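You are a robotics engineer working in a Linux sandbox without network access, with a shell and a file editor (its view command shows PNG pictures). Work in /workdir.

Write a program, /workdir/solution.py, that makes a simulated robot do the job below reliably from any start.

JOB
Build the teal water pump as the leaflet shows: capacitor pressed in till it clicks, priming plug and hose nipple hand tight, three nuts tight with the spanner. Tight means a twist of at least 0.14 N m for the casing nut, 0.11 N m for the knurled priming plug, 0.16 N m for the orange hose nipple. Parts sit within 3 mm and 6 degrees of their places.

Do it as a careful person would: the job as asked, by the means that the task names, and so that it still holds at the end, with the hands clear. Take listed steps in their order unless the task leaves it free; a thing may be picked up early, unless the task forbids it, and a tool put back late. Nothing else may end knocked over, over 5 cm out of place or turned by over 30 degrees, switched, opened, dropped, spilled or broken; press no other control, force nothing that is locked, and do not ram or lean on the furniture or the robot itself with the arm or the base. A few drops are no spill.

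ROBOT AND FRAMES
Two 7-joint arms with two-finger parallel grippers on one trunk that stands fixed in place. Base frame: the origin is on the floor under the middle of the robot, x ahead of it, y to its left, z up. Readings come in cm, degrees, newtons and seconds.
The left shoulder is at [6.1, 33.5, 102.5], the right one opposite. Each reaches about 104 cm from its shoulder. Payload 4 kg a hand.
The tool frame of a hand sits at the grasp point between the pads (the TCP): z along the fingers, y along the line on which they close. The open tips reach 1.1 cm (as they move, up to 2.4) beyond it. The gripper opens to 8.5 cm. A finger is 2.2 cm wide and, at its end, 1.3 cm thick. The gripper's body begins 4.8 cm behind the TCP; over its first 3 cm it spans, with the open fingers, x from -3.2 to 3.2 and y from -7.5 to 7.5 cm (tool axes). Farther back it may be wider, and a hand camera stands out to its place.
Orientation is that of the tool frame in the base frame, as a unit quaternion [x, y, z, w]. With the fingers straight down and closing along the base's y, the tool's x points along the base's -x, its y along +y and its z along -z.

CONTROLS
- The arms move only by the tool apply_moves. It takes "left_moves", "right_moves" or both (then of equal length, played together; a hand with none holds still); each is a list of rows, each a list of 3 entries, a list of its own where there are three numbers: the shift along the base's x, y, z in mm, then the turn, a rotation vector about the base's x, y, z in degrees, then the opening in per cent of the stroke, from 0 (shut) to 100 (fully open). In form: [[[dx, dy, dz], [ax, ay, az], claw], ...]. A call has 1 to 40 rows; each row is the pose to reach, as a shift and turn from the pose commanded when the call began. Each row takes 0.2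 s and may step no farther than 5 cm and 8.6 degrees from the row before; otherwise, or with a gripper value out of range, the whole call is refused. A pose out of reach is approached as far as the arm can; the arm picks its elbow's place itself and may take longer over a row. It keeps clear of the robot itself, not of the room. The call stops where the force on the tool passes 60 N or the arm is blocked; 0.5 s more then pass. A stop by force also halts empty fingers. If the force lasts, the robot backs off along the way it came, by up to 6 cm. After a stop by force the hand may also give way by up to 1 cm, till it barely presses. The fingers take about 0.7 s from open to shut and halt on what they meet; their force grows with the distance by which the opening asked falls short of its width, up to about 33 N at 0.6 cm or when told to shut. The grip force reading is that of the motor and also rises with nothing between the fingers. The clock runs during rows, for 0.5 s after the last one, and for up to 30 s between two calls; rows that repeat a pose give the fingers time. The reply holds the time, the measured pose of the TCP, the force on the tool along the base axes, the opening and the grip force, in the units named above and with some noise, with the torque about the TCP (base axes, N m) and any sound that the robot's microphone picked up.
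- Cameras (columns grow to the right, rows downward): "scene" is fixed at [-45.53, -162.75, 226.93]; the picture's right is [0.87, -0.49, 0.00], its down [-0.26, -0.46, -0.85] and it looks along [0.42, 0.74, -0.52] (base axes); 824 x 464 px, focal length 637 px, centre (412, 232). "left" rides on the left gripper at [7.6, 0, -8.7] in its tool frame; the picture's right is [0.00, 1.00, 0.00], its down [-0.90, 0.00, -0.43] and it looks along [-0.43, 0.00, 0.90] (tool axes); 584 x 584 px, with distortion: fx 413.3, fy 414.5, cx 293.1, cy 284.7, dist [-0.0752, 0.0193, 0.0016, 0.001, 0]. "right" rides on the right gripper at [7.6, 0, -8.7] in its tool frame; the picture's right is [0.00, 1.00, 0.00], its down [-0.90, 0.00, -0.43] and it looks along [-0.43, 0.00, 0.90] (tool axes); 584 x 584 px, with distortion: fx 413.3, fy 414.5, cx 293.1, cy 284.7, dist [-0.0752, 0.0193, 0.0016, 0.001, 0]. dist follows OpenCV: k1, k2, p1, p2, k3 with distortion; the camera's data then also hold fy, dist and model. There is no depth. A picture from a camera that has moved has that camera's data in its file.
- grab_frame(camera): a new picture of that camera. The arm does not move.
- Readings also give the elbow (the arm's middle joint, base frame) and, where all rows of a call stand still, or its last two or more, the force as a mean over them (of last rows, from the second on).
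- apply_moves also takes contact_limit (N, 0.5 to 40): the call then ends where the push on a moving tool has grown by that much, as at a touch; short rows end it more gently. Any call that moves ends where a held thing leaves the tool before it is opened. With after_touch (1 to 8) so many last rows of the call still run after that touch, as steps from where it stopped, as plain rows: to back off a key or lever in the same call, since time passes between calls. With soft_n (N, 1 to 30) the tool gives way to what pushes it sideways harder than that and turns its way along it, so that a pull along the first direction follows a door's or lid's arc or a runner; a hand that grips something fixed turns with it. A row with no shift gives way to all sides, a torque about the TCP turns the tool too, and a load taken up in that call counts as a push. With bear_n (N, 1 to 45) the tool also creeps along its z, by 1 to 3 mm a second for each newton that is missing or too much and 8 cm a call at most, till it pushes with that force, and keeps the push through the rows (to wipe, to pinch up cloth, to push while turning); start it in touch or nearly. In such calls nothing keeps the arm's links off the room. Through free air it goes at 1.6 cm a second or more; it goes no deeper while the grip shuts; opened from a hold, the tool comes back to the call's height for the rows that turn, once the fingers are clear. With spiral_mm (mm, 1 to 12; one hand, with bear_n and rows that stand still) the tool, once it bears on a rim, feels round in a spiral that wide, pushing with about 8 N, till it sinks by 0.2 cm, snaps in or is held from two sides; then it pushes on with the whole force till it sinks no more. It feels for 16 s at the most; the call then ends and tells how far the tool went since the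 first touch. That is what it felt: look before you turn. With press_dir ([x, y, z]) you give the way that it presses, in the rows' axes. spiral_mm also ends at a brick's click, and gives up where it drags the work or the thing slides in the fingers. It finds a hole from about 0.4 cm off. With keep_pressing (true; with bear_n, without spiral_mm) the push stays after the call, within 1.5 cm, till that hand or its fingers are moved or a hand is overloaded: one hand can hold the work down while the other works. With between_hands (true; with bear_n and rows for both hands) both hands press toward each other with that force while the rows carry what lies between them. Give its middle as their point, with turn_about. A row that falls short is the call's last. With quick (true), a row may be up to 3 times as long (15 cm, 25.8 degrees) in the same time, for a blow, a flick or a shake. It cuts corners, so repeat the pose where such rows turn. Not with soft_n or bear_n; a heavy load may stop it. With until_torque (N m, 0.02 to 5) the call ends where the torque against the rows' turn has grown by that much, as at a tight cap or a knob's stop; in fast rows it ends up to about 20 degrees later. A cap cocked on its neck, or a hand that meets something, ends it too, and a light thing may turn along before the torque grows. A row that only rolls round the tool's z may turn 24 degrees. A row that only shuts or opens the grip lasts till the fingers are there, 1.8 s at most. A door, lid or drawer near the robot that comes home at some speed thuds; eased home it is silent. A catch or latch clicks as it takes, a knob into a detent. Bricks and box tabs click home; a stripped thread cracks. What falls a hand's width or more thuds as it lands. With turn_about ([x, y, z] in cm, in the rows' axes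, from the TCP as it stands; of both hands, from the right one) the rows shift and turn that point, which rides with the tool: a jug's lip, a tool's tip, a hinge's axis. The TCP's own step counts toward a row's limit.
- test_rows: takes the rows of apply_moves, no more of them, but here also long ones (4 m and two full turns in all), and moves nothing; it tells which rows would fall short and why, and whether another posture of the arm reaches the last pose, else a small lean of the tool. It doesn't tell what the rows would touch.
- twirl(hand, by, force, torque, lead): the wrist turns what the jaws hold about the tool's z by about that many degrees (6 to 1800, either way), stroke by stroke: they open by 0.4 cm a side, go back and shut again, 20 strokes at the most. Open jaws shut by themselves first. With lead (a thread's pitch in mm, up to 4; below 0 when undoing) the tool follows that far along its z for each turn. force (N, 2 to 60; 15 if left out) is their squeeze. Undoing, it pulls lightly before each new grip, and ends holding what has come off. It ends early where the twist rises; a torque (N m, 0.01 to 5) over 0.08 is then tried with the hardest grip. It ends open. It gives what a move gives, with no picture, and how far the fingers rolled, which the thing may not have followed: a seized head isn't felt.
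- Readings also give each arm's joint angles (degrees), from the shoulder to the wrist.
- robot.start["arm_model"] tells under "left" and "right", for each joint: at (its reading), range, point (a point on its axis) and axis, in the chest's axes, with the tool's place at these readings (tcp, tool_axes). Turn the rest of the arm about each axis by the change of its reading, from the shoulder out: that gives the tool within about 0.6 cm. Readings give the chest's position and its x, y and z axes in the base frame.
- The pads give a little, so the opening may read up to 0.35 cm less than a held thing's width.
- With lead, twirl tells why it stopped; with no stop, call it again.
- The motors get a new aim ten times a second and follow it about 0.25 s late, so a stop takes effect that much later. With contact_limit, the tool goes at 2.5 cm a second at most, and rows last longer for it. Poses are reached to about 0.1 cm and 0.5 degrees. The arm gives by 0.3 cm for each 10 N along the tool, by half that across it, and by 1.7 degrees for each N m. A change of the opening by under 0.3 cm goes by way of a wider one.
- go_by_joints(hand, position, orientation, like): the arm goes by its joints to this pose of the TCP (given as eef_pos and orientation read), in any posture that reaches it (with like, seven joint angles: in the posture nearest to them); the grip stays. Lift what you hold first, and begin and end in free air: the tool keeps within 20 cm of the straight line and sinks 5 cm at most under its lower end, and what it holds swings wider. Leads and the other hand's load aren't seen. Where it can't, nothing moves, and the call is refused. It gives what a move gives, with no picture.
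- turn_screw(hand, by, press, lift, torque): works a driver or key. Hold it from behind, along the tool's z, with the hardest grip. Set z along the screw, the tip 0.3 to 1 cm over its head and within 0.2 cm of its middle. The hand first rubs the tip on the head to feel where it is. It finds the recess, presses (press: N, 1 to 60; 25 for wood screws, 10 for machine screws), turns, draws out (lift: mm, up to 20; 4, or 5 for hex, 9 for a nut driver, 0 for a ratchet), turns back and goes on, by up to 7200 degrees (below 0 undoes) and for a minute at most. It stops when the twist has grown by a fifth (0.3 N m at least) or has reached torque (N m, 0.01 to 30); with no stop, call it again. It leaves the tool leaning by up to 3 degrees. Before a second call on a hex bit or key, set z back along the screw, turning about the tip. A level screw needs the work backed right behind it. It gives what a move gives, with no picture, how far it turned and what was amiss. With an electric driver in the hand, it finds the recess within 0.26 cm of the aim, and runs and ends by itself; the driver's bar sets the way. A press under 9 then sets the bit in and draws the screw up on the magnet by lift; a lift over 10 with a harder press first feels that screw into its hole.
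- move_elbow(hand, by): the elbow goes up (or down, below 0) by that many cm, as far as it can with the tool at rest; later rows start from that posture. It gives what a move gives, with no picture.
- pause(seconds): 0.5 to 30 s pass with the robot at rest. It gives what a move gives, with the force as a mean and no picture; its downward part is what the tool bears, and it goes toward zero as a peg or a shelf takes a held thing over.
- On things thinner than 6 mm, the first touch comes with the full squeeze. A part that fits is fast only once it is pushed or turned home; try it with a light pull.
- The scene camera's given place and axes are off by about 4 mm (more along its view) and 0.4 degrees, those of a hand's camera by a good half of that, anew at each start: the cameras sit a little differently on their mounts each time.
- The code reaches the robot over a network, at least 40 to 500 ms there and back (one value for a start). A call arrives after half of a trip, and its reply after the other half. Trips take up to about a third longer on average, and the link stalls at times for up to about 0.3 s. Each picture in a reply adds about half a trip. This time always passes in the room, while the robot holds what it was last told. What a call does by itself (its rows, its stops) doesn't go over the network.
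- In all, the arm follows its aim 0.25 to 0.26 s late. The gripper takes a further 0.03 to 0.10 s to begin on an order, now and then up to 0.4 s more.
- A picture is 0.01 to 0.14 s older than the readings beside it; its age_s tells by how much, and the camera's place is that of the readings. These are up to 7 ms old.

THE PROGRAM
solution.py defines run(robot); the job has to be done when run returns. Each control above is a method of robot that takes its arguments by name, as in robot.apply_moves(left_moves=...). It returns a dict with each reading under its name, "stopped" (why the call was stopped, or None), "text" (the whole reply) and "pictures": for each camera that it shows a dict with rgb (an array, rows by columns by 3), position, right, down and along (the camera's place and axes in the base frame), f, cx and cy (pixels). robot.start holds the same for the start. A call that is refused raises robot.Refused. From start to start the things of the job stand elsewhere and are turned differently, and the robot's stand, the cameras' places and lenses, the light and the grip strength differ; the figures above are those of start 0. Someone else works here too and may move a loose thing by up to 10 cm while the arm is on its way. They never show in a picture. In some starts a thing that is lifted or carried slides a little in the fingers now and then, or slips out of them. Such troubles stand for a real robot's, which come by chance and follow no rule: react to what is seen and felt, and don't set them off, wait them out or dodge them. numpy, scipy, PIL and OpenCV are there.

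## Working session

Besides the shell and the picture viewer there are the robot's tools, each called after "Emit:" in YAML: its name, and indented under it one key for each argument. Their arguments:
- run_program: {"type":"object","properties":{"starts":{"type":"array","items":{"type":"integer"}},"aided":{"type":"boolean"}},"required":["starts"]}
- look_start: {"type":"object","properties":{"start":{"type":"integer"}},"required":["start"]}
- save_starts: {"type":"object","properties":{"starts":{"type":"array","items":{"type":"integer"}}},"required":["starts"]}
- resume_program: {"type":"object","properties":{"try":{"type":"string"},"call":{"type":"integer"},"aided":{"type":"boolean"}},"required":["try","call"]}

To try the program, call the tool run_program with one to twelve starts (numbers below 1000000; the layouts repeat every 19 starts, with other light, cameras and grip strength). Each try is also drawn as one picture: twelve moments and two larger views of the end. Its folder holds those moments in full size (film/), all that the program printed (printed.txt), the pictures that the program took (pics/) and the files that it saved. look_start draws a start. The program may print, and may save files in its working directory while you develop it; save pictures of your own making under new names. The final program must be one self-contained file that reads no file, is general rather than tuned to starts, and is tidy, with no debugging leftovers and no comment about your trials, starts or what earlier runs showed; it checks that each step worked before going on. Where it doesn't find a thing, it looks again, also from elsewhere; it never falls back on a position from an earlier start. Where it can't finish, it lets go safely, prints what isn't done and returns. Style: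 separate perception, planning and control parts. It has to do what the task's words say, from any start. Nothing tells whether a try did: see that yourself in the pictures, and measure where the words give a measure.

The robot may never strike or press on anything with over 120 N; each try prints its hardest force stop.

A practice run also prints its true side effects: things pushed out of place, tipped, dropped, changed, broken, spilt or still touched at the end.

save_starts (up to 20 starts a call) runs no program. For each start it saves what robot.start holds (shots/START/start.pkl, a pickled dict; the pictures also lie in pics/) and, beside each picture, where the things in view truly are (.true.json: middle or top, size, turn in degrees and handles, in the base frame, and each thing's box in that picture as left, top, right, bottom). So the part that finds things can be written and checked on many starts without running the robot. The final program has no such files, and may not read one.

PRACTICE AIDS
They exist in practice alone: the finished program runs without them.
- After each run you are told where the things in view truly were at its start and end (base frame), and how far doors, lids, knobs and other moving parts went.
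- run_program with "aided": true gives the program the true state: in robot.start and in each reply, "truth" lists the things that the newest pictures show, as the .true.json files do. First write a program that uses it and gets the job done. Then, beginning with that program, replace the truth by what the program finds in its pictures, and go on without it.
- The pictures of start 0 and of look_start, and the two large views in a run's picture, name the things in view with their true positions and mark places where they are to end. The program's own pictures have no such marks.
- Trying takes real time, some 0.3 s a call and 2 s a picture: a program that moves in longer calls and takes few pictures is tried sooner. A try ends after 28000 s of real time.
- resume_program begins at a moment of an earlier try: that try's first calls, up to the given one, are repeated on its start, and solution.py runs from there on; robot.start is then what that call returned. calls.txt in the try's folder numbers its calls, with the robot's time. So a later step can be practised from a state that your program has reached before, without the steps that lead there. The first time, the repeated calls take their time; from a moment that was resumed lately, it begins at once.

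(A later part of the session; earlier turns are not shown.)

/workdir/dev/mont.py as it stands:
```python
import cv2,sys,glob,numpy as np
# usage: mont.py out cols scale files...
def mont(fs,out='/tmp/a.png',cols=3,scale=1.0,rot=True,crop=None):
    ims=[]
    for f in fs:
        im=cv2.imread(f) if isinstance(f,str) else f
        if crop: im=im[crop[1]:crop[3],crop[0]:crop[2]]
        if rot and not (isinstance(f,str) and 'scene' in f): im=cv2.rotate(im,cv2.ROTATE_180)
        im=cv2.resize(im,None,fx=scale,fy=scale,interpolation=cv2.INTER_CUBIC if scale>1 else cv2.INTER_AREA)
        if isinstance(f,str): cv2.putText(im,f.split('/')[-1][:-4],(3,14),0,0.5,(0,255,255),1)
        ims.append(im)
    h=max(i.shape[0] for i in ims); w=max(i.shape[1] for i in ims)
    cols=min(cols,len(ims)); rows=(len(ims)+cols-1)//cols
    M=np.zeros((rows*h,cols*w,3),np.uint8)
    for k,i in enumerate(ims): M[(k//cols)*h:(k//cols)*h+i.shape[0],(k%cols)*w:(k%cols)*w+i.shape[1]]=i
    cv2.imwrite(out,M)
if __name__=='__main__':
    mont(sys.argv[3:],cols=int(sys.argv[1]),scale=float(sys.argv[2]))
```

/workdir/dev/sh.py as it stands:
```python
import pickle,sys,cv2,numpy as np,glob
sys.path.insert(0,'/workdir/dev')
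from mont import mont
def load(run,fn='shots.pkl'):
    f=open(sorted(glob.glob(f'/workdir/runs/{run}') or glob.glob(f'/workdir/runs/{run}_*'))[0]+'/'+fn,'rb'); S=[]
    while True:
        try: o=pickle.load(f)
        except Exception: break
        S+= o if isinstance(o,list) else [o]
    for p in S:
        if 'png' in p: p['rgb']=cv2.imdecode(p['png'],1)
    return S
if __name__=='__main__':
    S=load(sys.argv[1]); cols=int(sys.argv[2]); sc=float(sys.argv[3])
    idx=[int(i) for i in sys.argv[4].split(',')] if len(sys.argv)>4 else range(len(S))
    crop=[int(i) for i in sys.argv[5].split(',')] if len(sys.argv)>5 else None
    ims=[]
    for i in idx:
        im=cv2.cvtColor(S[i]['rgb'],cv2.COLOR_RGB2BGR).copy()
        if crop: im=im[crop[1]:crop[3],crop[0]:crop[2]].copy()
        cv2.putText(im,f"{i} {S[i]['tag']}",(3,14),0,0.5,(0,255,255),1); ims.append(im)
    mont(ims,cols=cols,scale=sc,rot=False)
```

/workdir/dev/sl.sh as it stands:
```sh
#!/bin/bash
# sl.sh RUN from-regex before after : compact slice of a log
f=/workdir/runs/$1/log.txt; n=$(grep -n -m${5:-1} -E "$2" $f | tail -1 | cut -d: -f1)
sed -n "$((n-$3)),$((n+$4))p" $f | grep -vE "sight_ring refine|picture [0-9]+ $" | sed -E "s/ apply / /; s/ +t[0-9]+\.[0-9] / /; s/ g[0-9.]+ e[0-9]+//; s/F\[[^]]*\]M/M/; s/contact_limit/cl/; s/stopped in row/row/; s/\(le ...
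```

```bash
cd /workdir; grep -n "STEP 4" runs/032_start36/log.txt; W=230 dev/sl.sh 032_start36 "STEP 4" 0 90
```

```text
180:STEP 4 fitting the end shield call 143 t284.3 real 605 cpu 53

STEP 4 fitting the end shield call 143 real 605 cpu 53
    fetch choose_grasp (np.float64(-5.0), 0.0)
#144 [2] [0.0,0.0,0.0] r0.0 c68 -> [70.77,30.49,96.31] y0.3 l25.5 M[0.02,-0.06,-0.07] T[0.0,-0.01,0.0] w5.72 
#145 go_by -> [73.1,46.61,94.62] y-4.9 l0.3 F[-0.5,-0.3,-0.1] T[-0.03,0.0,0.01] w5.72 
#146 [25] [0.0,0.0,-121.6] r0.0 c68 {'cl': 12} -> [73.15,46.5,82.41] y-4.9 l0.2 F[-0.3,0.7,-0.7] T[-0.01,0.03,0.01] w5.72 
    spot detect end shield (73.05,46.54,74.06) y-5.2 l0.0 s0.76
#149 [6] [-0.1,-0.2,-27.0] r0.3 c68 {'cl': 6} -> [73.05,46.63,79.62] y-5.4 l0.2 F[0.3,0.2,1.6] T[0.01,0.0,-0.02] w5.72 
#150 [6] [0.0,0.0,-12.7] r0.0 c68 {'cl': 5} -> [73.04,46.52,78.51] y-5.4 l0.2 F[0.7,0.5,-1.1] T[-0.05,0.01,-0.02] w5.72 
#151 [4] [0.0,0.0,0.0] r0.0 c68 -> [73.04,46.53,78.52] y-5.4 l0.2 M[-0.4,0.02,0.08] T[0.03,-0.01,0.0] w5.72 
#152 [2] [0.0,0.0,0.0] r0.0 c0 -> [73.04,46.54,78.53] y-5.4 l0.2 M[-0.03,0.05,-0.02] T[0.06,-0.02,-0.04] w4.21 
#153 [3] [0.0,0.0,30.0] r0.0 c0 -> [73.01,46.68,81.5] y-5.4 l0.2 F[-0.6,0.0,-2.3] T[-0.03,-0.01,0.01] w4.21 
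#155 picture 26 T shield [73.9,46.6,78.2] y-95.0 t0
    check_hold in_hand end shield (73.03,46.60,77.00) y-5.4 l0.2 change p[-0.01 -0.05 -0.01] r[ 0.1 -0.2 -0.2] s0.60
#156 [6] [-4.1,0.3,150.1] r0.3 c0 -> [72.69,46.59,96.39] y-5.4 l0.2 F[-0.2,-0.3,-3.6] T[0.01,-0.01,-0.02] w4.21 
#157 go_by -> [64.28,30.43,97.22] y0.6 l14.5 F[0.2,-0.1,-2.4] T[-0.03,0.05,0.03] w4.21 
#159 picture 27 T shield [66.0,30.5,94.3] y-89.0 t15
    sight_pump refine (73.91,30.46,74.06) y0.4 l0.0 d[ 0.03 -0.01  0.  ] dy-0.0 s0.54
    check_hold in_hand end shield (65.39,30.41,92.88) y0.8 l14.7 change p[-0.01 -0.01  0.01] r[-0.1 -0.1  0.2] s0.61
#160 [4] [97.4,0.6,-15.1] r15.1 c0 -> [72.32,30.47,96.68] y0.2 l2.9 F[0.5,-0.1,0.4] T[0.04,0.0,0.0] w0.0 row 4 : the held thing left the tool; CMD=MEAS
PRINT fitting the end shield: it slipped out of the fingers
#161 go_by -> [70.8,30.45,96.35] y-0.0 l25.4 F[0.1,0.5,-0.5] T[0.05,-0.03,0.03] w0.0 
#162 [2] [0.0,0.0,0.0] r0.0 c100 -> [70.81,30.45,96.38] y-0.0 l25.4 M[0.19,0.05,-0.07] T[0.0,-0.01,0.03] w8.56 
#164 picture 28 T rotor [73.9,30.5,83.7] y-95.0 t1; bearing [73.9,30.5,85.7] y-94.0 t1; shield [70.6,30.6,88.9] y-90.0 t51
    overview refine (73.88,30.46,74.06) y0.4 l0.0 d[-0.04 -0.    0.  ] dy0.0 s0.21
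    overview refine (73.88,30.47,74.06) y0.4 l0.0 d[-0.04  0.01  0.  ] dy-0.1 s0.30
    seen_in refine (74.04,30.76,84.74) y-0.6 l0.7 d[ 0.17  0.3  -0.12] dy-0.9 s0.16
#165 [2] [0.0,0.0,0.0] r0.0 c100 -> [70.81,30.45,96.38] y-0.0 l25.4 M[0.45,-0.32,0.47] T[0.05,0.01,-0.05] w8.56 
#166 go_by -> [51.08,41.95,99.0] y0.0 l25.1 F[1.2,0.2,-0.8] T[-0.03,0.0,0.03] w8.56 
#169 go_by -> [67.08,44.05,98.97] y0.0 l25.1 F[-0.6,0.3,-0.1] T[-0.02,0.02,-0.02] w8.56 
#172 go_by -> [65.12,14.0,99.0] y0.1 l24.6 F[-0.2,0.3,0.8] T[0.01,0.02,0.02] w8.56 
#175 go_by -> [49.04,13.99,95.01] y0.1 l25.2 F[-0.9,0.3,0.0] T[-0.01,0.0,0.0] w8.56 
    leads detect end shield (55.37,-3.36,74.06) y40.7 l0.0 s0.11 | (61.21,18.23,74.06) y34.1 l0.0 s0.09
    leads novelties [[75.5, 18.4], [67.0, 21.8], [78.1, 46.7], [68.3, 26.2], [67.7, 26.0], [67.9, 38.9], [78.7, 47.2], [67.3, 31.3]]
#178 go_by -> [72.57,17.35,94.54] y0.2 l25.2 F[-0.3,0.3,-0.1] T[0.02,0.0,0.0] w8.56 
#179 [4] [0.0,0.0,-15.4] r0.0 c100 {'cl': 12} -> [72.5,17.39,93.03] y0.1 l25.3 F[0.0,-0.1,0.2] T[-0.02,0.0,0.02] w8.56 
#182 [1] [-0.6,0.3,15.4] r0.3 c100 -> [72.45,17.39,94.53] y0.1 l25.3 F[0.2,0.1,-0.6] T[-0.01,-0.01,0.01] w8.56 
#183 go_by -> [65.64,14.72,94.62] y0.1 l25.5 F[0.4,0.0,0.9] T[0.02,0.07,0.04] w8.56 
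#184 [18] [0.0,0.0,-85.4] r0.0 c100 {'cl': 12} -> [65.61,14.72,86.02] y0.1 l25.4 F[-0.3,0.2,-0.1] T[0.01,-0.01,-0.02] w8.56 
#187 [3] [0.0,-0.4,85.4] r0.2 c100 -> [65.64,14.89,94.62] y0.1 l25.4 F[0.6,0.5,-0.4] T[0.0,0.02,-0.02] w8.56 
#188 go_by -> [79.99,16.71,94.49] y0.1 l25.4 F[0.0,-0.1,0.3] T[-0.02,0.01,0.02] w8.56 
#189 [18] [0.0,0.0,-85.4] r0.0 c100 {'cl': 12} -> [79.86,16.72,85.99] y0.1 l25.5 F[-0.1,-1.0,0.0] T[0.02,0.04,0.04] w8.56 
#191 picture 35 T plug [75.5,-15.2,74.6] y-90.0 t90; lead [62.4,-13.2,74.2] yNone tNone; plug [75.5,-19.2,74.6] y-90.0 t90
    search study end shield at [75.5 18.4 74.1] -> (67.52,11.02,77.07) y10.3 l136.8 axis b-30 mid [68.29 10.57 76.13] s0.08
#192 [3] [-0.4,0.1,85.4] r0.1 c100 -> [79.95,16.76,94.42] y0.1 l25.4 F[0.2,0.5,-1.1] T[-0.01,-0.03,-0.03] w8.56 
#193 go_by -> [63.25,21.01,94.62] y-0.1 l25.4 F[-0.7,-0.3,0.4] T[0.01,0.02,-0.01] w8.56 
#194 [14] [0.0,0.0,-65.4] r0.0 c100 {'cl': 12} -> [63.3,20.95,88.02] y-0.1 l25.4 F[-0.3,0.1,0.0] T[-0.01,0.0,0.02] w8.56 
#197 [3] [0.4,-0.7,65.4] r0.2 c100 -> [63.01,20.87,94.6] y-0.0 l25.3 F[0.4,0.2,0.9] T[0.03,-0.02,0.0] w8.56 
#198 go_by -> [56.61,24.18,94.59] y0.1 l25.3 F[0.4,0.6,0.3] T[0.01,0.0,-0.03] w8.56 
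#199 [18] [0.0,0.0,-85.4] r0.0 c100 {'cl': 12} -> [56.59,24.41,85.96] y0.1 l25.2 F[-0.1,0.1,0.0] T[0.01,0.0,0.0] w8.56 
#202 [3] [0.3,1.6,85.4] r0.3 c100 -> [56.77,24.35,94.53] y0.1 l25.3 F[-0.5,0.1,0.1] T[-0.04,-0.01,0.0] w8.56 
#203 go_by -> [67.93,15.21,94.61] y0.1 l25.3 F[-0.9,-0.5,-1.1] T[0.02,0.0,-0.04] w8.56 
#204 [18] [0.0,0.0,-85.4] r0.0 c100 {'cl': 12} -> [67.89,15.21,86.02] y0.1 l25.4 F[0.2,1.2,-1.1] T[0.02,0.01,0.01] w8.56 
    search study end shield at [67.  21.8 74.1] -> (61.47,18.24,75.93) y30.3 l173.4 axis b-24 mid [61.6  18.18 74.64] s0.11
#207 [3] [-0.1,-0.5,85.4] r0.2 c100 -> [67.9,15.3,94.67] y0.1 l25.3 F[0.3,0.5,0.4] T[0.01,-0.03,0.0] w8.56 
#208 go_by -> [75.22,47.7,94.57] y0.0 l25.3 F[-0.3,-0.2,0.0] T[0.04,-0.01,0.01] w8.56 
#209 [18] [0.0,0.0,-85.4] r0.0 c100 {'cl': 12} -> [75.19,47.67,86.1] y0.0 l25.3 F[0.4,-1.2,0.2] T[-0.02,0.01,0.0] w8.56 
#211 picture 39 T shield [70.5,30.9,88.8] y-75.0 t51; capacitor [66.2,30.5,81.3] y-83.0 t0
#212 [3] [-0.3,0.3,85.4] r0.3 c100 -> [75.12,47.69,94.6] y-0.2 l25.2 F[1.0,0.4,-0.9] T[0.03,0.0,-0.03] w8.56 
#213 go_by -> [82.64,47.43,94.6] y0.2 l25.4 F[0.0,0.5,0.0] T[-0.02,-0.01,0.01] w8.56 
#214 [18] [0.0,0.0,-85.4] r0.0 c100 {'cl': 12} -> [82.62,47.4,85.9] y0.2 l25.5 F[0.2,-0.1,-0.2] T[0.0,-0.05,-0.01] w8.56 
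#217 [3] [-0.0,-0.5,85.4] r0.2 c100 -> [82.58,47.3,94.55] y0.2 l25.5 F[-0.4,-0.4,0.5] T[0.03,0.02,0.02] w8.56 
#218 go_by -> [68.62,51.03,94.51] y-0.1 l25.8 F[-0.5,0.1,0.0] T[-0.02,0.0,-0.02] w8.56 
#219 [18] [0.0,0.0,-85.4] r0.0 c100 {'cl': 12} -> [68.66,51.03,86.09] y-0.1 l25.8 F[-0.4,0.7,0.9] T[-0.05,0.08,-0.02] w8.56 
    search study end shield at [78.1 46.7 74.1] -> (86.31,43.70,74.89) y8.1 l34.2 axis b132 mid [85.82 44.25 75.97] s0.09
#222 [3] [0.2,-0.6,85.4] r0.2 c100 -> [68.73,50.84,94.49] y-0.0 l25.7 F[-1.4,-0.2,-0.2] T[-0.02,0.02,0.02] w8.56 
#223 go_by -> [64.44,25.48,94.61] y-0.0 l25.4 F[1.0,-0.7,0.2] T[0.0,0.03,-0.01] w8.56 
#224 [12] [0.0,0.0,-55.4] r0.0 c100 {'cl': 12} -> [64.32,25.5,88.95] y-0.0 l25.3 F[-0.6,0.3,0.5] T[0.0,0.01,-0.01] w8.56 
#227 [2] [-0.1,0.1,55.4] r0.1 c100 -> [64.52,25.41,94.41] y-0.0 l25.4 F[0.4,0.3,0.2] T[-0.03,-0.01,0.0] w8.56 
#228 go_by -> [58.68,30.22,94.55] y-0.0 l25.4 F[0.0,-0.3,0.4] T[0.0,-0.01,-0.01] w8.56 
#229 [18] [0.0,0.0,-85.4] r0.0 c100 {'cl': 12} -> [58.76,30.19,85.97] y-0.0 l25.4 F[1.1,-0.1,-0.3] T[0.02,0.0,-0.01] w8.56 
#232 [3] [0.7,0.0,85.4] r0.1 c100 -> [58.77,30.33,94.63] y0.1 l25.4 F[-0.5,0.1,-0.8] T[-0.03,-0.01,-0.03] w8.56 
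#233 go_by -> [67.63,18.78,94.55] y-0.2 l25.5 F[0.1,0.2,-0.4] T[0.04,-0.02,-0.01] w8.56 
#234 [6] [0.0,0.0,-25.4] r0.0 c100 {'cl': 12} -> [67.59,18.75,92.02] y-0.2 l25.5 F[0.7,-0.3,0.5] T[0.01,0.0,0.0] w8.56 
    search study end shield at [68.3 26.2 74.1] -> (60.29,17.28,74.10) y38.3 l29.5 axis b-1 mid [60.93 17.27 75.23] s0.12
#237 [1] [-0.2,-0.7,25.4] r0.4 c100 -> [67.43,18.7,94.61] y-0.2 l25.5 F[0.2,-0.3,0.7] T[0.04,0.02,-0.04] w8.56 
#238 go_by -> [64.22,39.72,94.58] y0.1 l25.7 F[0.3,-0.5,0.0] T[-0.02,-0.04,0.01] w8.56 
```

View /workdir/runs/032_start36/film.png

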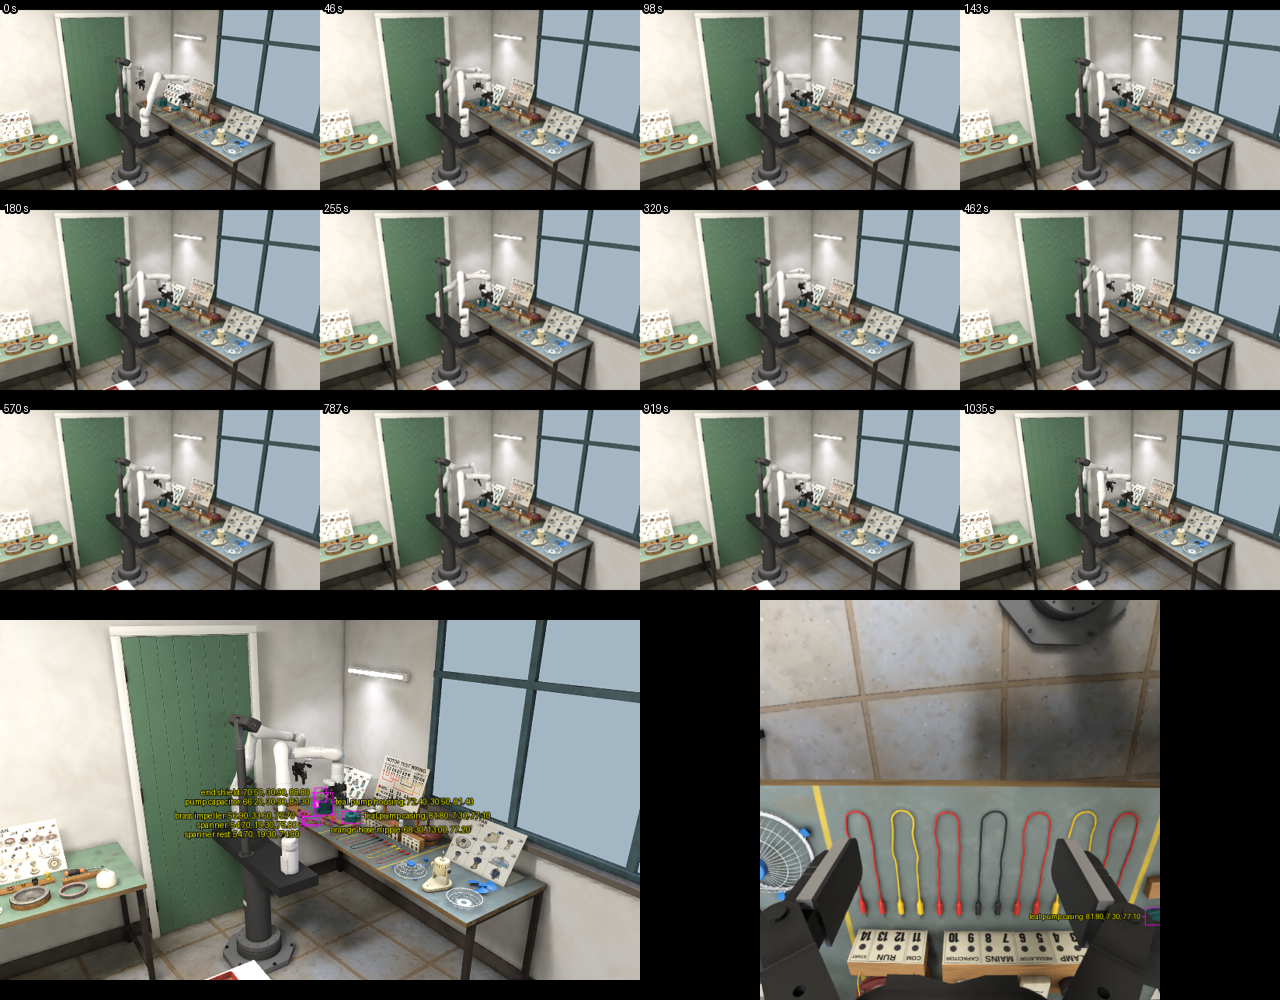

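```bash
cd /workdir; grep -n "picture" runs/032_start36/log.txt | sed -n '55,75p' | cut -c1-150; grep -n "leads detect" runs/032_start36/log.txt | cut -c1-140 | head -30; python3 dev/sh.py 032_start36 3 0.8 28,29,30
```

```text
314:#279 picture 54 
316:#282 picture 55 
318:#285 picture 56 
322:#290 picture 57 
329:#296 picture 58 
333:#301 picture 59 
337:#306 picture 60 
342:#311 picture 61 
346:#316 picture 62 
350:#321 picture 63 
357:#327 picture 64 
361:#330 picture 65 
365:#333 picture 66 
370:#337 picture 67 
374:#340 picture 68 
378:#343 picture 69 
384:#347 picture 70 
388:#350 picture 71 
392:#353 picture 72 
397:#357 picture 73 
401:#360 picture 74 
216:    leads detect end shield (55.37,-3.36,74.06) y40.7 l0.0 s0.11 | (61.21,18.23,74.06) y34.1 l0.0 s0.09
302:    leads detect end shield (67.28,30.41,80.09) y-57.5 l0.0 s0.08
303:    leads detect end shield (66.96,30.52,81.72) y53.8 l0.0 s0.07
304:    leads detect end shield (67.22,30.24,82.51) y-51.3 l0.0 s0.08
305:    leads detect end shield (67.38,30.11,83.05) y-51.0 l0.0 s0.09
306:    leads detect end shield (67.46,30.07,83.41) y-50.7 l0.0 s0.08
307:    leads detect end shield (68.55,30.86,85.04) y54.2 l0.0 s0.09
308:    leads detect end shield (68.53,30.86,84.98) y54.4 l0.0 s0.09
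309:    leads detect end shield (75.03,29.50,85.99) y-58.0 l0.0 s0.09
310:    leads detect end shield (74.57,31.84,87.95) y14.6 l0.0 s0.10
311:    leads detect end shield (65.06,36.00,88.71) y-57.9 l0.0 s0.08
312:    leads detect end shield (65.80,36.01,90.38) y59.1 l0.0 s0.08
323:    leads detect end shield (46.09,12.26,74.06) y27.0 l0.0 s0.14 | (62.53,18.10,74.06) y19.3 l0.0 s0.11
```

View /tmp/a.png

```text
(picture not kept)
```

```bash
cd /workdir; cat dev/src/10_head.py dev/src/20_parts.py
```

```text
"""Builds the teal water pump of the leaflet with the left arm.

Lengths are in cm and angles in degrees.  A pose is a 4 x 4 matrix in the base frame.
"""
import copy
import itertools
from dataclasses import dataclass, field, replace

import cv2
import numpy as np
from scipy.ndimage import maximum_filter
from scipy.optimize import least_squares
from scipy.spatial.transform import Rotation

UP = np.array([0.0, 0.0, 1.0])


class Failed(Exception):
    """A step of the job did not work."""


class Dropped(Failed):
    """The held thing has left the fingers."""


# ======================================================================================
# Geometry
# ======================================================================================

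def unit(v):
    return np.asarray(v, float) / np.linalg.norm(v, axis=-1, keepdims=True)


def wrap(angle, period=360.0):
    return (angle + period / 2) % period - period / 2


def polar(radius, angle, z=0.0):
    return np.array([radius * np.cos(np.radians(angle)), radius * np.sin(np.radians(angle)), z])


def bearing_of(v):
    return float(np.degrees(np.arctan2(v[1], v[0])))


def turn(axis, angle):
    return Rotation.from_rotvec(unit(axis) * angle, degrees=True).as_matrix()


def frame(position=(0, 0, 0), rotation=None):
    pose = np.eye(4)
    pose[:3, 3] = position
    if rotation is not None:
        pose[:3, :3] = rotation
    return pose


def upright(position, yaw=0.0):
    return frame(position, turn(UP, yaw))


def inverse(pose):
    return frame(-pose[:3, :3].T @ pose[:3, 3], pose[:3, :3].T)


def place(pose, points):
    return np.asarray(points, float) @ pose[:3, :3].T + pose[:3, 3]


def shifted(pose, shift):
    return frame(pose[:3, 3] + shift, pose[:3, :3])


def raised(pose, height):
    return shifted(pose, UP * height)


def turned(pose, angle, centre, axis=UP):
    rotation = turn(axis, angle)
    return frame(centre + rotation @ (pose[:3, 3] - centre), rotation @ pose[:3, :3])


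def yaw_of(pose):
    return bearing_of(pose[:3, 0])


def lean_of(pose):
    return float(np.degrees(np.arccos(np.clip(pose[2, 2], -1, 1))))


def tipping(pose):
    """The turn about its foot that has brought a thing from upright to its slight lean."""
    rotation = Rotation.from_rotvec(np.cross(UP, pose[:3, 2])).as_matrix()
    return frame(pose[:3, 3] - rotation @ pose[:3, 3], rotation)


def turn_between(start, end):
    return Rotation.from_matrix(end[:3, :3] @ start[:3, :3].T).as_rotvec(degrees=True)


def gap(a, b):
    """Level distance between two poses."""
    return float(np.linalg.norm(a[:2, 3] - b[:2, 3]))


def hand_axes(yaw, tilt=0.0):
    """Fingers down, leaning by tilt toward yaw, the camera on the side they lean to."""
    return turn(UP, yaw) @ turn([0, 1, 0], -tilt) @ np.diag([1.0, -1.0, -1.0])


def tip_reach(width):
    """How far the finger tips stand beyond the tool point at an opening."""
    return float(np.sqrt(5.75 ** 2 - (width / 2 - 0.55) ** 2) - 3.3)


def finger_boxes(width):
    """Boxes in the tool's frame that hold the fingers and their links, as ranges of x, y and z."""
    half, tip = width / 2, tip_reach(width)
    boxes = np.array([[(-1.15, 1.15), (half - 0.05, half + 1.4), (tip - 4.0, tip + 0.05)],
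                      [(-1.5, 1.5), (half + 0.4, half + 2.6), (tip - 5.6, tip - 3.2)],
                      [(-2.0, 2.0), (1.6, half + 2.6), (-6.3, tip - 5.2)]])
    return np.vstack([boxes, boxes * [[1], [-1], [1]]])


def box_points(box, count=2):
    return np.array(list(itertools.product(*(np.linspace(*span, count) for span in box))))


# ======================================================================================
# The parts: each in its own frame, z up from its foot
# ======================================================================================

STUD_CIRCLE = 5.6
STUD_ANGLES = (0.0, 120.0, -120.0)
STUD_TOP = 14.88
SHAFT_TOP = 16.4
CUP = np.array([-7.63, 0.0, 6.55])
PLUG_PORT = polar(5.6, -60.0, 4.97)
NIPPLE_PORT = np.array([0.0, 0.0, 6.15])


@dataclass
class Outline:
    """Edges of a part as points with their directions; rods add view-dependent sides."""
    points: np.ndarray = field(default_factory=lambda: np.zeros((0, 3)))
    tangents: np.ndarray = field(default_factory=lambda: np.zeros((0, 3)))
    rods: tuple = ()

    def __add__(self, other):
        return Outline(np.vstack([self.points, other.points]),
                       np.vstack([self.tangents, other.tangents]), self.rods + other.rods)

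    def moved(self, pose):
        rods = tuple((place(pose, a), place(pose, b), r) for a, b, r in self.rods)
        return Outline(place(pose, self.points), self.tangents @ pose[:3, :3].T, rods)

    def seen_from(self, eye):
        points, tangents = [self.points], [self.tangents]
        for a, b, radius in self.rods:
            if abs(unit(b - a) @ unit(eye - a)) > 0.98:
                continue
            side = radius * unit(np.cross(b - a, eye - a))
            for sign in (-1, 1):
                line = path([a + sign * side, b + sign * side])
                points.append(line.points)
                tangents.append(line.tangents)
        return np.vstack(points), np.vstack(tangents)


def ring(radius, z, centre=(0, 0, 0), arc=(0.0, 360.0)):
    count = max(4, int((18 + 9 * radius) * (arc[1] - arc[0]) / 360))
    angles = arc[0] + (np.arange(count) + 0.5) / count * (arc[1] - arc[0])
    return Outline(np.array([polar(radius, a, z) + [centre[0], centre[1], 0] for a in angles]),
                   np.array([polar(1, a + 90) for a in angles]))


def path(corners, step=0.25):
    outline = Outline()
    for a, b in zip(np.array(corners[:-1], float), np.array(corners[1:], float)):
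        count = max(3, int(np.linalg.norm(b - a) / step))
        along = (np.arange(count)[:, None] + 0.5) / count
        outline += Outline(a + along * (b - a), np.tile(unit(b - a), (count, 1)))
    return outline


def rod(radius, low, high, centre=(0, 0, 0)):
    return Outline(rods=((np.array([centre[0], centre[1], low]),
                          np.array([centre[0], centre[1], high]), radius),))


@dataclass
class Solid:
    """A part from any side: its edges, and the cylinders (radius, low, high) that hide some of them."""
    edges: Outline
    cylinders: tuple
    reversible: bool = False    # whether it serves either way up

    def seen_from(self, eye):
        points, tangents = self.edges.seen_from(eye)
        probes = points[:, None] + unit(eye - points)[:, None] * np.geomspace(0.1, 9, 24)[:, None]
        radius, z = np.hypot(probes[..., 0], probes[..., 1]), probes[..., 2]
        hidden = np.any([(radius < r - 0.02) & (z > low) & (z < high) for r, low, high in self.cylinders], (0, 2))
        return points[~hidden], tangents[~hidden]


def lathed(*cylinders, bore=0.0, reversible=False):
    edges = [rod(r, low, high) + ring(r, low) + ring(r, high) for r, low, high in cylinders]
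    edges += [ring(bore, z) for z in (cylinders[0][1], cylinders[-1][2]) if bore]
    return Solid(sum(edges, Outline()), cylinders, reversible)


def hexagon(across_flats, z):
    """A hexagon with a corner on the x axis."""
    return path([polar(across_flats / np.sqrt(3), 60 * k, z) for k in range(7)], 0.15)


def threefold(outline):
    return sum((outline.moved(upright((0, 0, 0), a)) for a in STUD_ANGLES), Outline())


def ear(z):
    centre = (STUD_CIRCLE, 0, 0)
    return ring(0.467, z, centre) + ring(0.98, z, centre, (-80, 80))


def flatted(radius, flat, z):
    """A circle with a flat that faces -y."""
    half = np.degrees(np.arccos(flat / radius))
    return (ring(radius, z, arc=(half - 90, 270 - half))
            + path([polar(radius, -90 - half, z), polar(radius, half - 90, z)], 0.08))


def vanes():
    """The hollow sides of the impeller's six vanes."""
    curve = path([polar(r, 6.3 + 57 * np.log(r / 2), 0.98) for r in np.linspace(1.3, 2.75, 4)])
    return sum((curve.moved(upright((0, 0, 0), a)) for a in range(0, 360, 60)), Outline())


@dataclass(eq=False)
class Part:
    name: str
    outline: Outline
    circles: tuple          # (radius, z) of the edges round its axis that give it away
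    radius: float
    height: float
    rest: float             # how high its foot stands over the bench when laid out
    period: float = 0.0     # the turn after which it looks the same; 0 for a round part
    colour: str = "grey"
    spots: tuple = ()       # (radius, z) of the faces that show that colour
    skirt: Outline = field(default_factory=Outline)     # edges that show only while it is held
    sure: float = 0.43      # the score of its outline that proves a find
    solid: Solid = None     # its shape, if it can tumble

    @property
    def extent(self):
        return float(np.linalg.norm(self.outline.points[:, :2], axis=1).max())

    @property
    def body(self):
        """Points whose hull holds the part."""
        return np.vstack([self.outline.points, self.outline.points * [1, 1, 0]])

    def upended(self, pose):
        return pose @ frame(UP * self.height, turn([1, 0, 0], 180))


def crowned(part, height, below=Outline()):
    """The pump as it looks from above with a part uppermost."""
    return Part("pump", STUDS + below + part.outline.moved(frame(UP * height)),
                tuple((r, z + height) for r, z in part.circles), HOUSING.radius, STUD_TOP, 0.0, 120,
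                part.colour, tuple((r, z + height) for r, z in part.spots))


STUDS = threefold(ring(0.3, STUD_TOP, (STUD_CIRCLE, 0, 0)) + rod(0.4, 13.6, 14.7, (STUD_CIRCLE, 0, 0)))
CUP_RIM = ring(1.55, 6.5, CUP) + ring(1.83, 6.57, CUP)
HOUSING_RIM = (ring(4.34, 11.08) + ring(4.67, 11.12)
               + threefold(ring(0.92, 11.13, (STUD_CIRCLE, 0, 0), (-120, 120))))
FINS = ring(5.7, 0.0) + ring(5.7, 9.5)
OUTLET = ring(1.2, 4.2, polar(6.6, -60.0))
CAPACITOR_LEADS = ring(0.2, 5.85) + ring(0.45, 5.85) + ring(0.7, 5.85)
CAPACITOR_LETTERS = ring(1.5, 4.4) + ring(1.5, 4.7) + ring(1.5, 5.0)
SHIELD_RIM = threefold(ear(1.59) + ring(4.7, 1.6, arc=(18, 102))) + ring(3.5, 2.05)
STUD_END = ring(0.3, 0.0)
SHAFT_END = flatted(0.555, 0.42, 13.4)
NUT_EDGES = sum((path([polar(0.75, a, 0.05), polar(0.75, a, 0.6)], 0.1) for a in range(0, 360, 60)),
                hexagon(1.3, 0.0) + hexagon(1.3, 0.64) + ring(0.4, 0.0) + ring(0.4, 0.64))
SPANNER_RING = ring(1.02, 0.8) + ring(0.73, 0.8)
SPANNER_SHANK = sum((path([(1.4, s * 0.66, 0.55), (4.0, s * 0.55, 0.55), (10.5, s * 0.62, 0.55),
                           (13.4, s * 0.82, 0.55)], 0.4) for s in (-1, 1)), Outline())

HOUSING = Part("housing", HOUSING_RIM + ring(2.24, 9.6) + CUP_RIM + STUDS,
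               ((4.34, 11.08), (4.67, 11.12), (2.24, 9.6)), 5.6, STUD_TOP, 0.0, 360)
CAPACITOR = Part("capacitor", ring(1.48, 5.7) + rod(1.5, 2.8, 5.5), ((1.48, 5.7),), 1.5, 5.8, 1.8,
                 0, "white", ((1.2, 5.7),), ring(1.5, 0.05, arc=(-50, 50)) + ring(1.5, 0.05, arc=(-45, 45)),
                 solid=lathed((1.5, 0.03, 5.75)))
ROTOR = Part("rotor", ring(1.37, 6.85) + ring(2.08, 6.8) + ring(0.77, 8.2) + ring(0.58, 8.2) + ring(0.555, 13.4)
             + rod(0.6, 8.4, 11.3) + rod(2.2, 2.0, 6.4), ((1.37, 6.85), (2.08, 6.8), (0.555, 13.4)),
             2.2, 13.4, 1.6, 0, "grey", ((1.7, 6.85),), sure=0.35,
             solid=lathed((0.58, 0.1, 1.78), (2.22, 1.78, 6.65), (0.8, 6.65, 8.17), (0.58, 8.17, 13.4)))
BEARING = Part("bearing", ring(0.6, 0.93) + ring(0.86, 0.93) + ring(1.36, 0.9) + ring(1.57, 0.9),
               ((0.6, 0.93), (0.86, 0.93), (1.36, 0.9), (1.57, 0.9)), 1.6, 1.0, 1.0, 0,
               "grey", ((1.1, 0.9),), solid=lathed((1.58, 0.05, 0.95), bore=0.6, reversible=True))
SHIELD = Part("end shield", ring(0.72, 2.63) + ring(2.04, 2.6) + ring(3.12, 2.06) + SHIELD_RIM,
              ((0.72, 2.63), (2.04, 2.6), (3.12, 2.06), (4.7, 1.6)), 4.7, 2.6, 0.0, 120,
              "grey", ((1.4, 2.6), (4.1, 1.6)), solid=lathed((4.7, 0.4, 1.6), (2.05, 1.6, 2.6)))
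UNDERSIDE = Part("end shield", ring(0.64, 1.15) + ring(1.68, 2.0) + ring(3.7, 2.6) + ring(4.19, 2.55)
                 + threefold(ear(2.2) + ring(4.7, 2.23, arc=(18, 102))),
                 ((0.64, 1.15), (1.68, 2.0), (3.7, 2.6), (4.19, 2.55)), 4.7, 2.6, 0.0, 120, "grey", ((2.7, 2.05),))
GASKET = Part("gasket", ring(3.66, 0.2) + ring(4.49, 0.2), ((3.66, 0.2), (4.49, 0.2)), 4.5, 0.2,
              2.0, 0, "red", ((4.07, 0.2),))
SEAL = Part("shaft seal", ring(0.615, 1.39) + ring(1.2, 1.4), ((0.615, 1.39), (1.2, 1.4)), 1.2, 1.4,
            1.0, 0, "black", ((0.9, 1.4),), solid=lathed((1.2, 0, 1.4), bore=0.615, reversible=True))
IMPELLER = Part("impeller", ring(0.7, 1.5) + ring(1.06, 1.45) + ring(2.88, 0.18) + vanes(),
                ((0.7, 1.5), (1.06, 1.45), (2.88, 0.18)), 2.9, 1.5, 1.0, 60, "brass", ((2.0, 0.4),),
                solid=lathed((2.88, 0, 0.18), (1.06, 0.18, 1.5), bore=0.62))
CASING = Part("casing", ring(1.04, 6.12) + ring(1.76, 6.1) + ring(3.7, 4.38) + ring(4.1, 3.81)
              + threefold(ear(1.0)) + ring(0.525, 4.95, PLUG_PORT) + ring(0.92, 4.93, PLUG_PORT),
              ((1.04, 6.12), (1.76, 6.1), (4.1, 3.81)), 4.6, 6.2, 0.0, 360, "teal", ((2.8, 4.4),))
NUT = Part("nut", ring(0.4, 0.64) + hexagon(1.3, 0.58), ((0.4, 0.64), (0.68, 0.58)), 0.75, 0.65, 1.2,
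           60, "grey", ((0.53, 0.64),), solid=Solid(NUT_EDGES, ((0.66, 0.0, 0.64),), reversible=True))
PLUG = Part("priming plug", ring(1.0, 2.18) + rod(1.1, 1.0, 2.0), ((1.04, 2.18),), 1.1, 2.2, 1.0, 0,
            "brass", ((0.3, 2.2), (0.7, 2.2), (0.85, 0.95), (0.2, 0.2)), solid=lathed((0.44, 0, 0.8), (1.06, 0.8, 2.16)))
NIPPLE = Part("hose nipple", ring(0.575, 4.71) + ring(0.82, 4.71) + ring(1.6, 2.28),
              ((0.575, 4.71), (0.82, 4.71), (1.6, 2.28)), 1.65, 4.7, 0.9, 0, "red", ((1.3, 2.3),),
              solid=lathed((0.98, 0.04, 0.9), (1.63, 0.9, 2.3), (0.87, 2.3, 4.7), bore=0.575))
SPANNER = Part("spanner", SPANNER_RING + SPANNER_SHANK
               + ring(1.46, 0.6, (15.05, -0.1, 0), (80, 150)) + ring(1.46, 0.6, (15.05, -0.1, 0), (215, 300)),
               ((1.02, 0.8), (0.73, 0.8)), 1.05, 0.9, 1.3, 360, "grey", ((0.88, 0.8),))

SHIELDED = crowned(SHIELD, 10.8)
GASKETED = crowned(GASKET, 12.4, SHIELD_RIM.moved(frame(UP * 10.8)))
CLOSED = crowned(CASING, 12.58)
```

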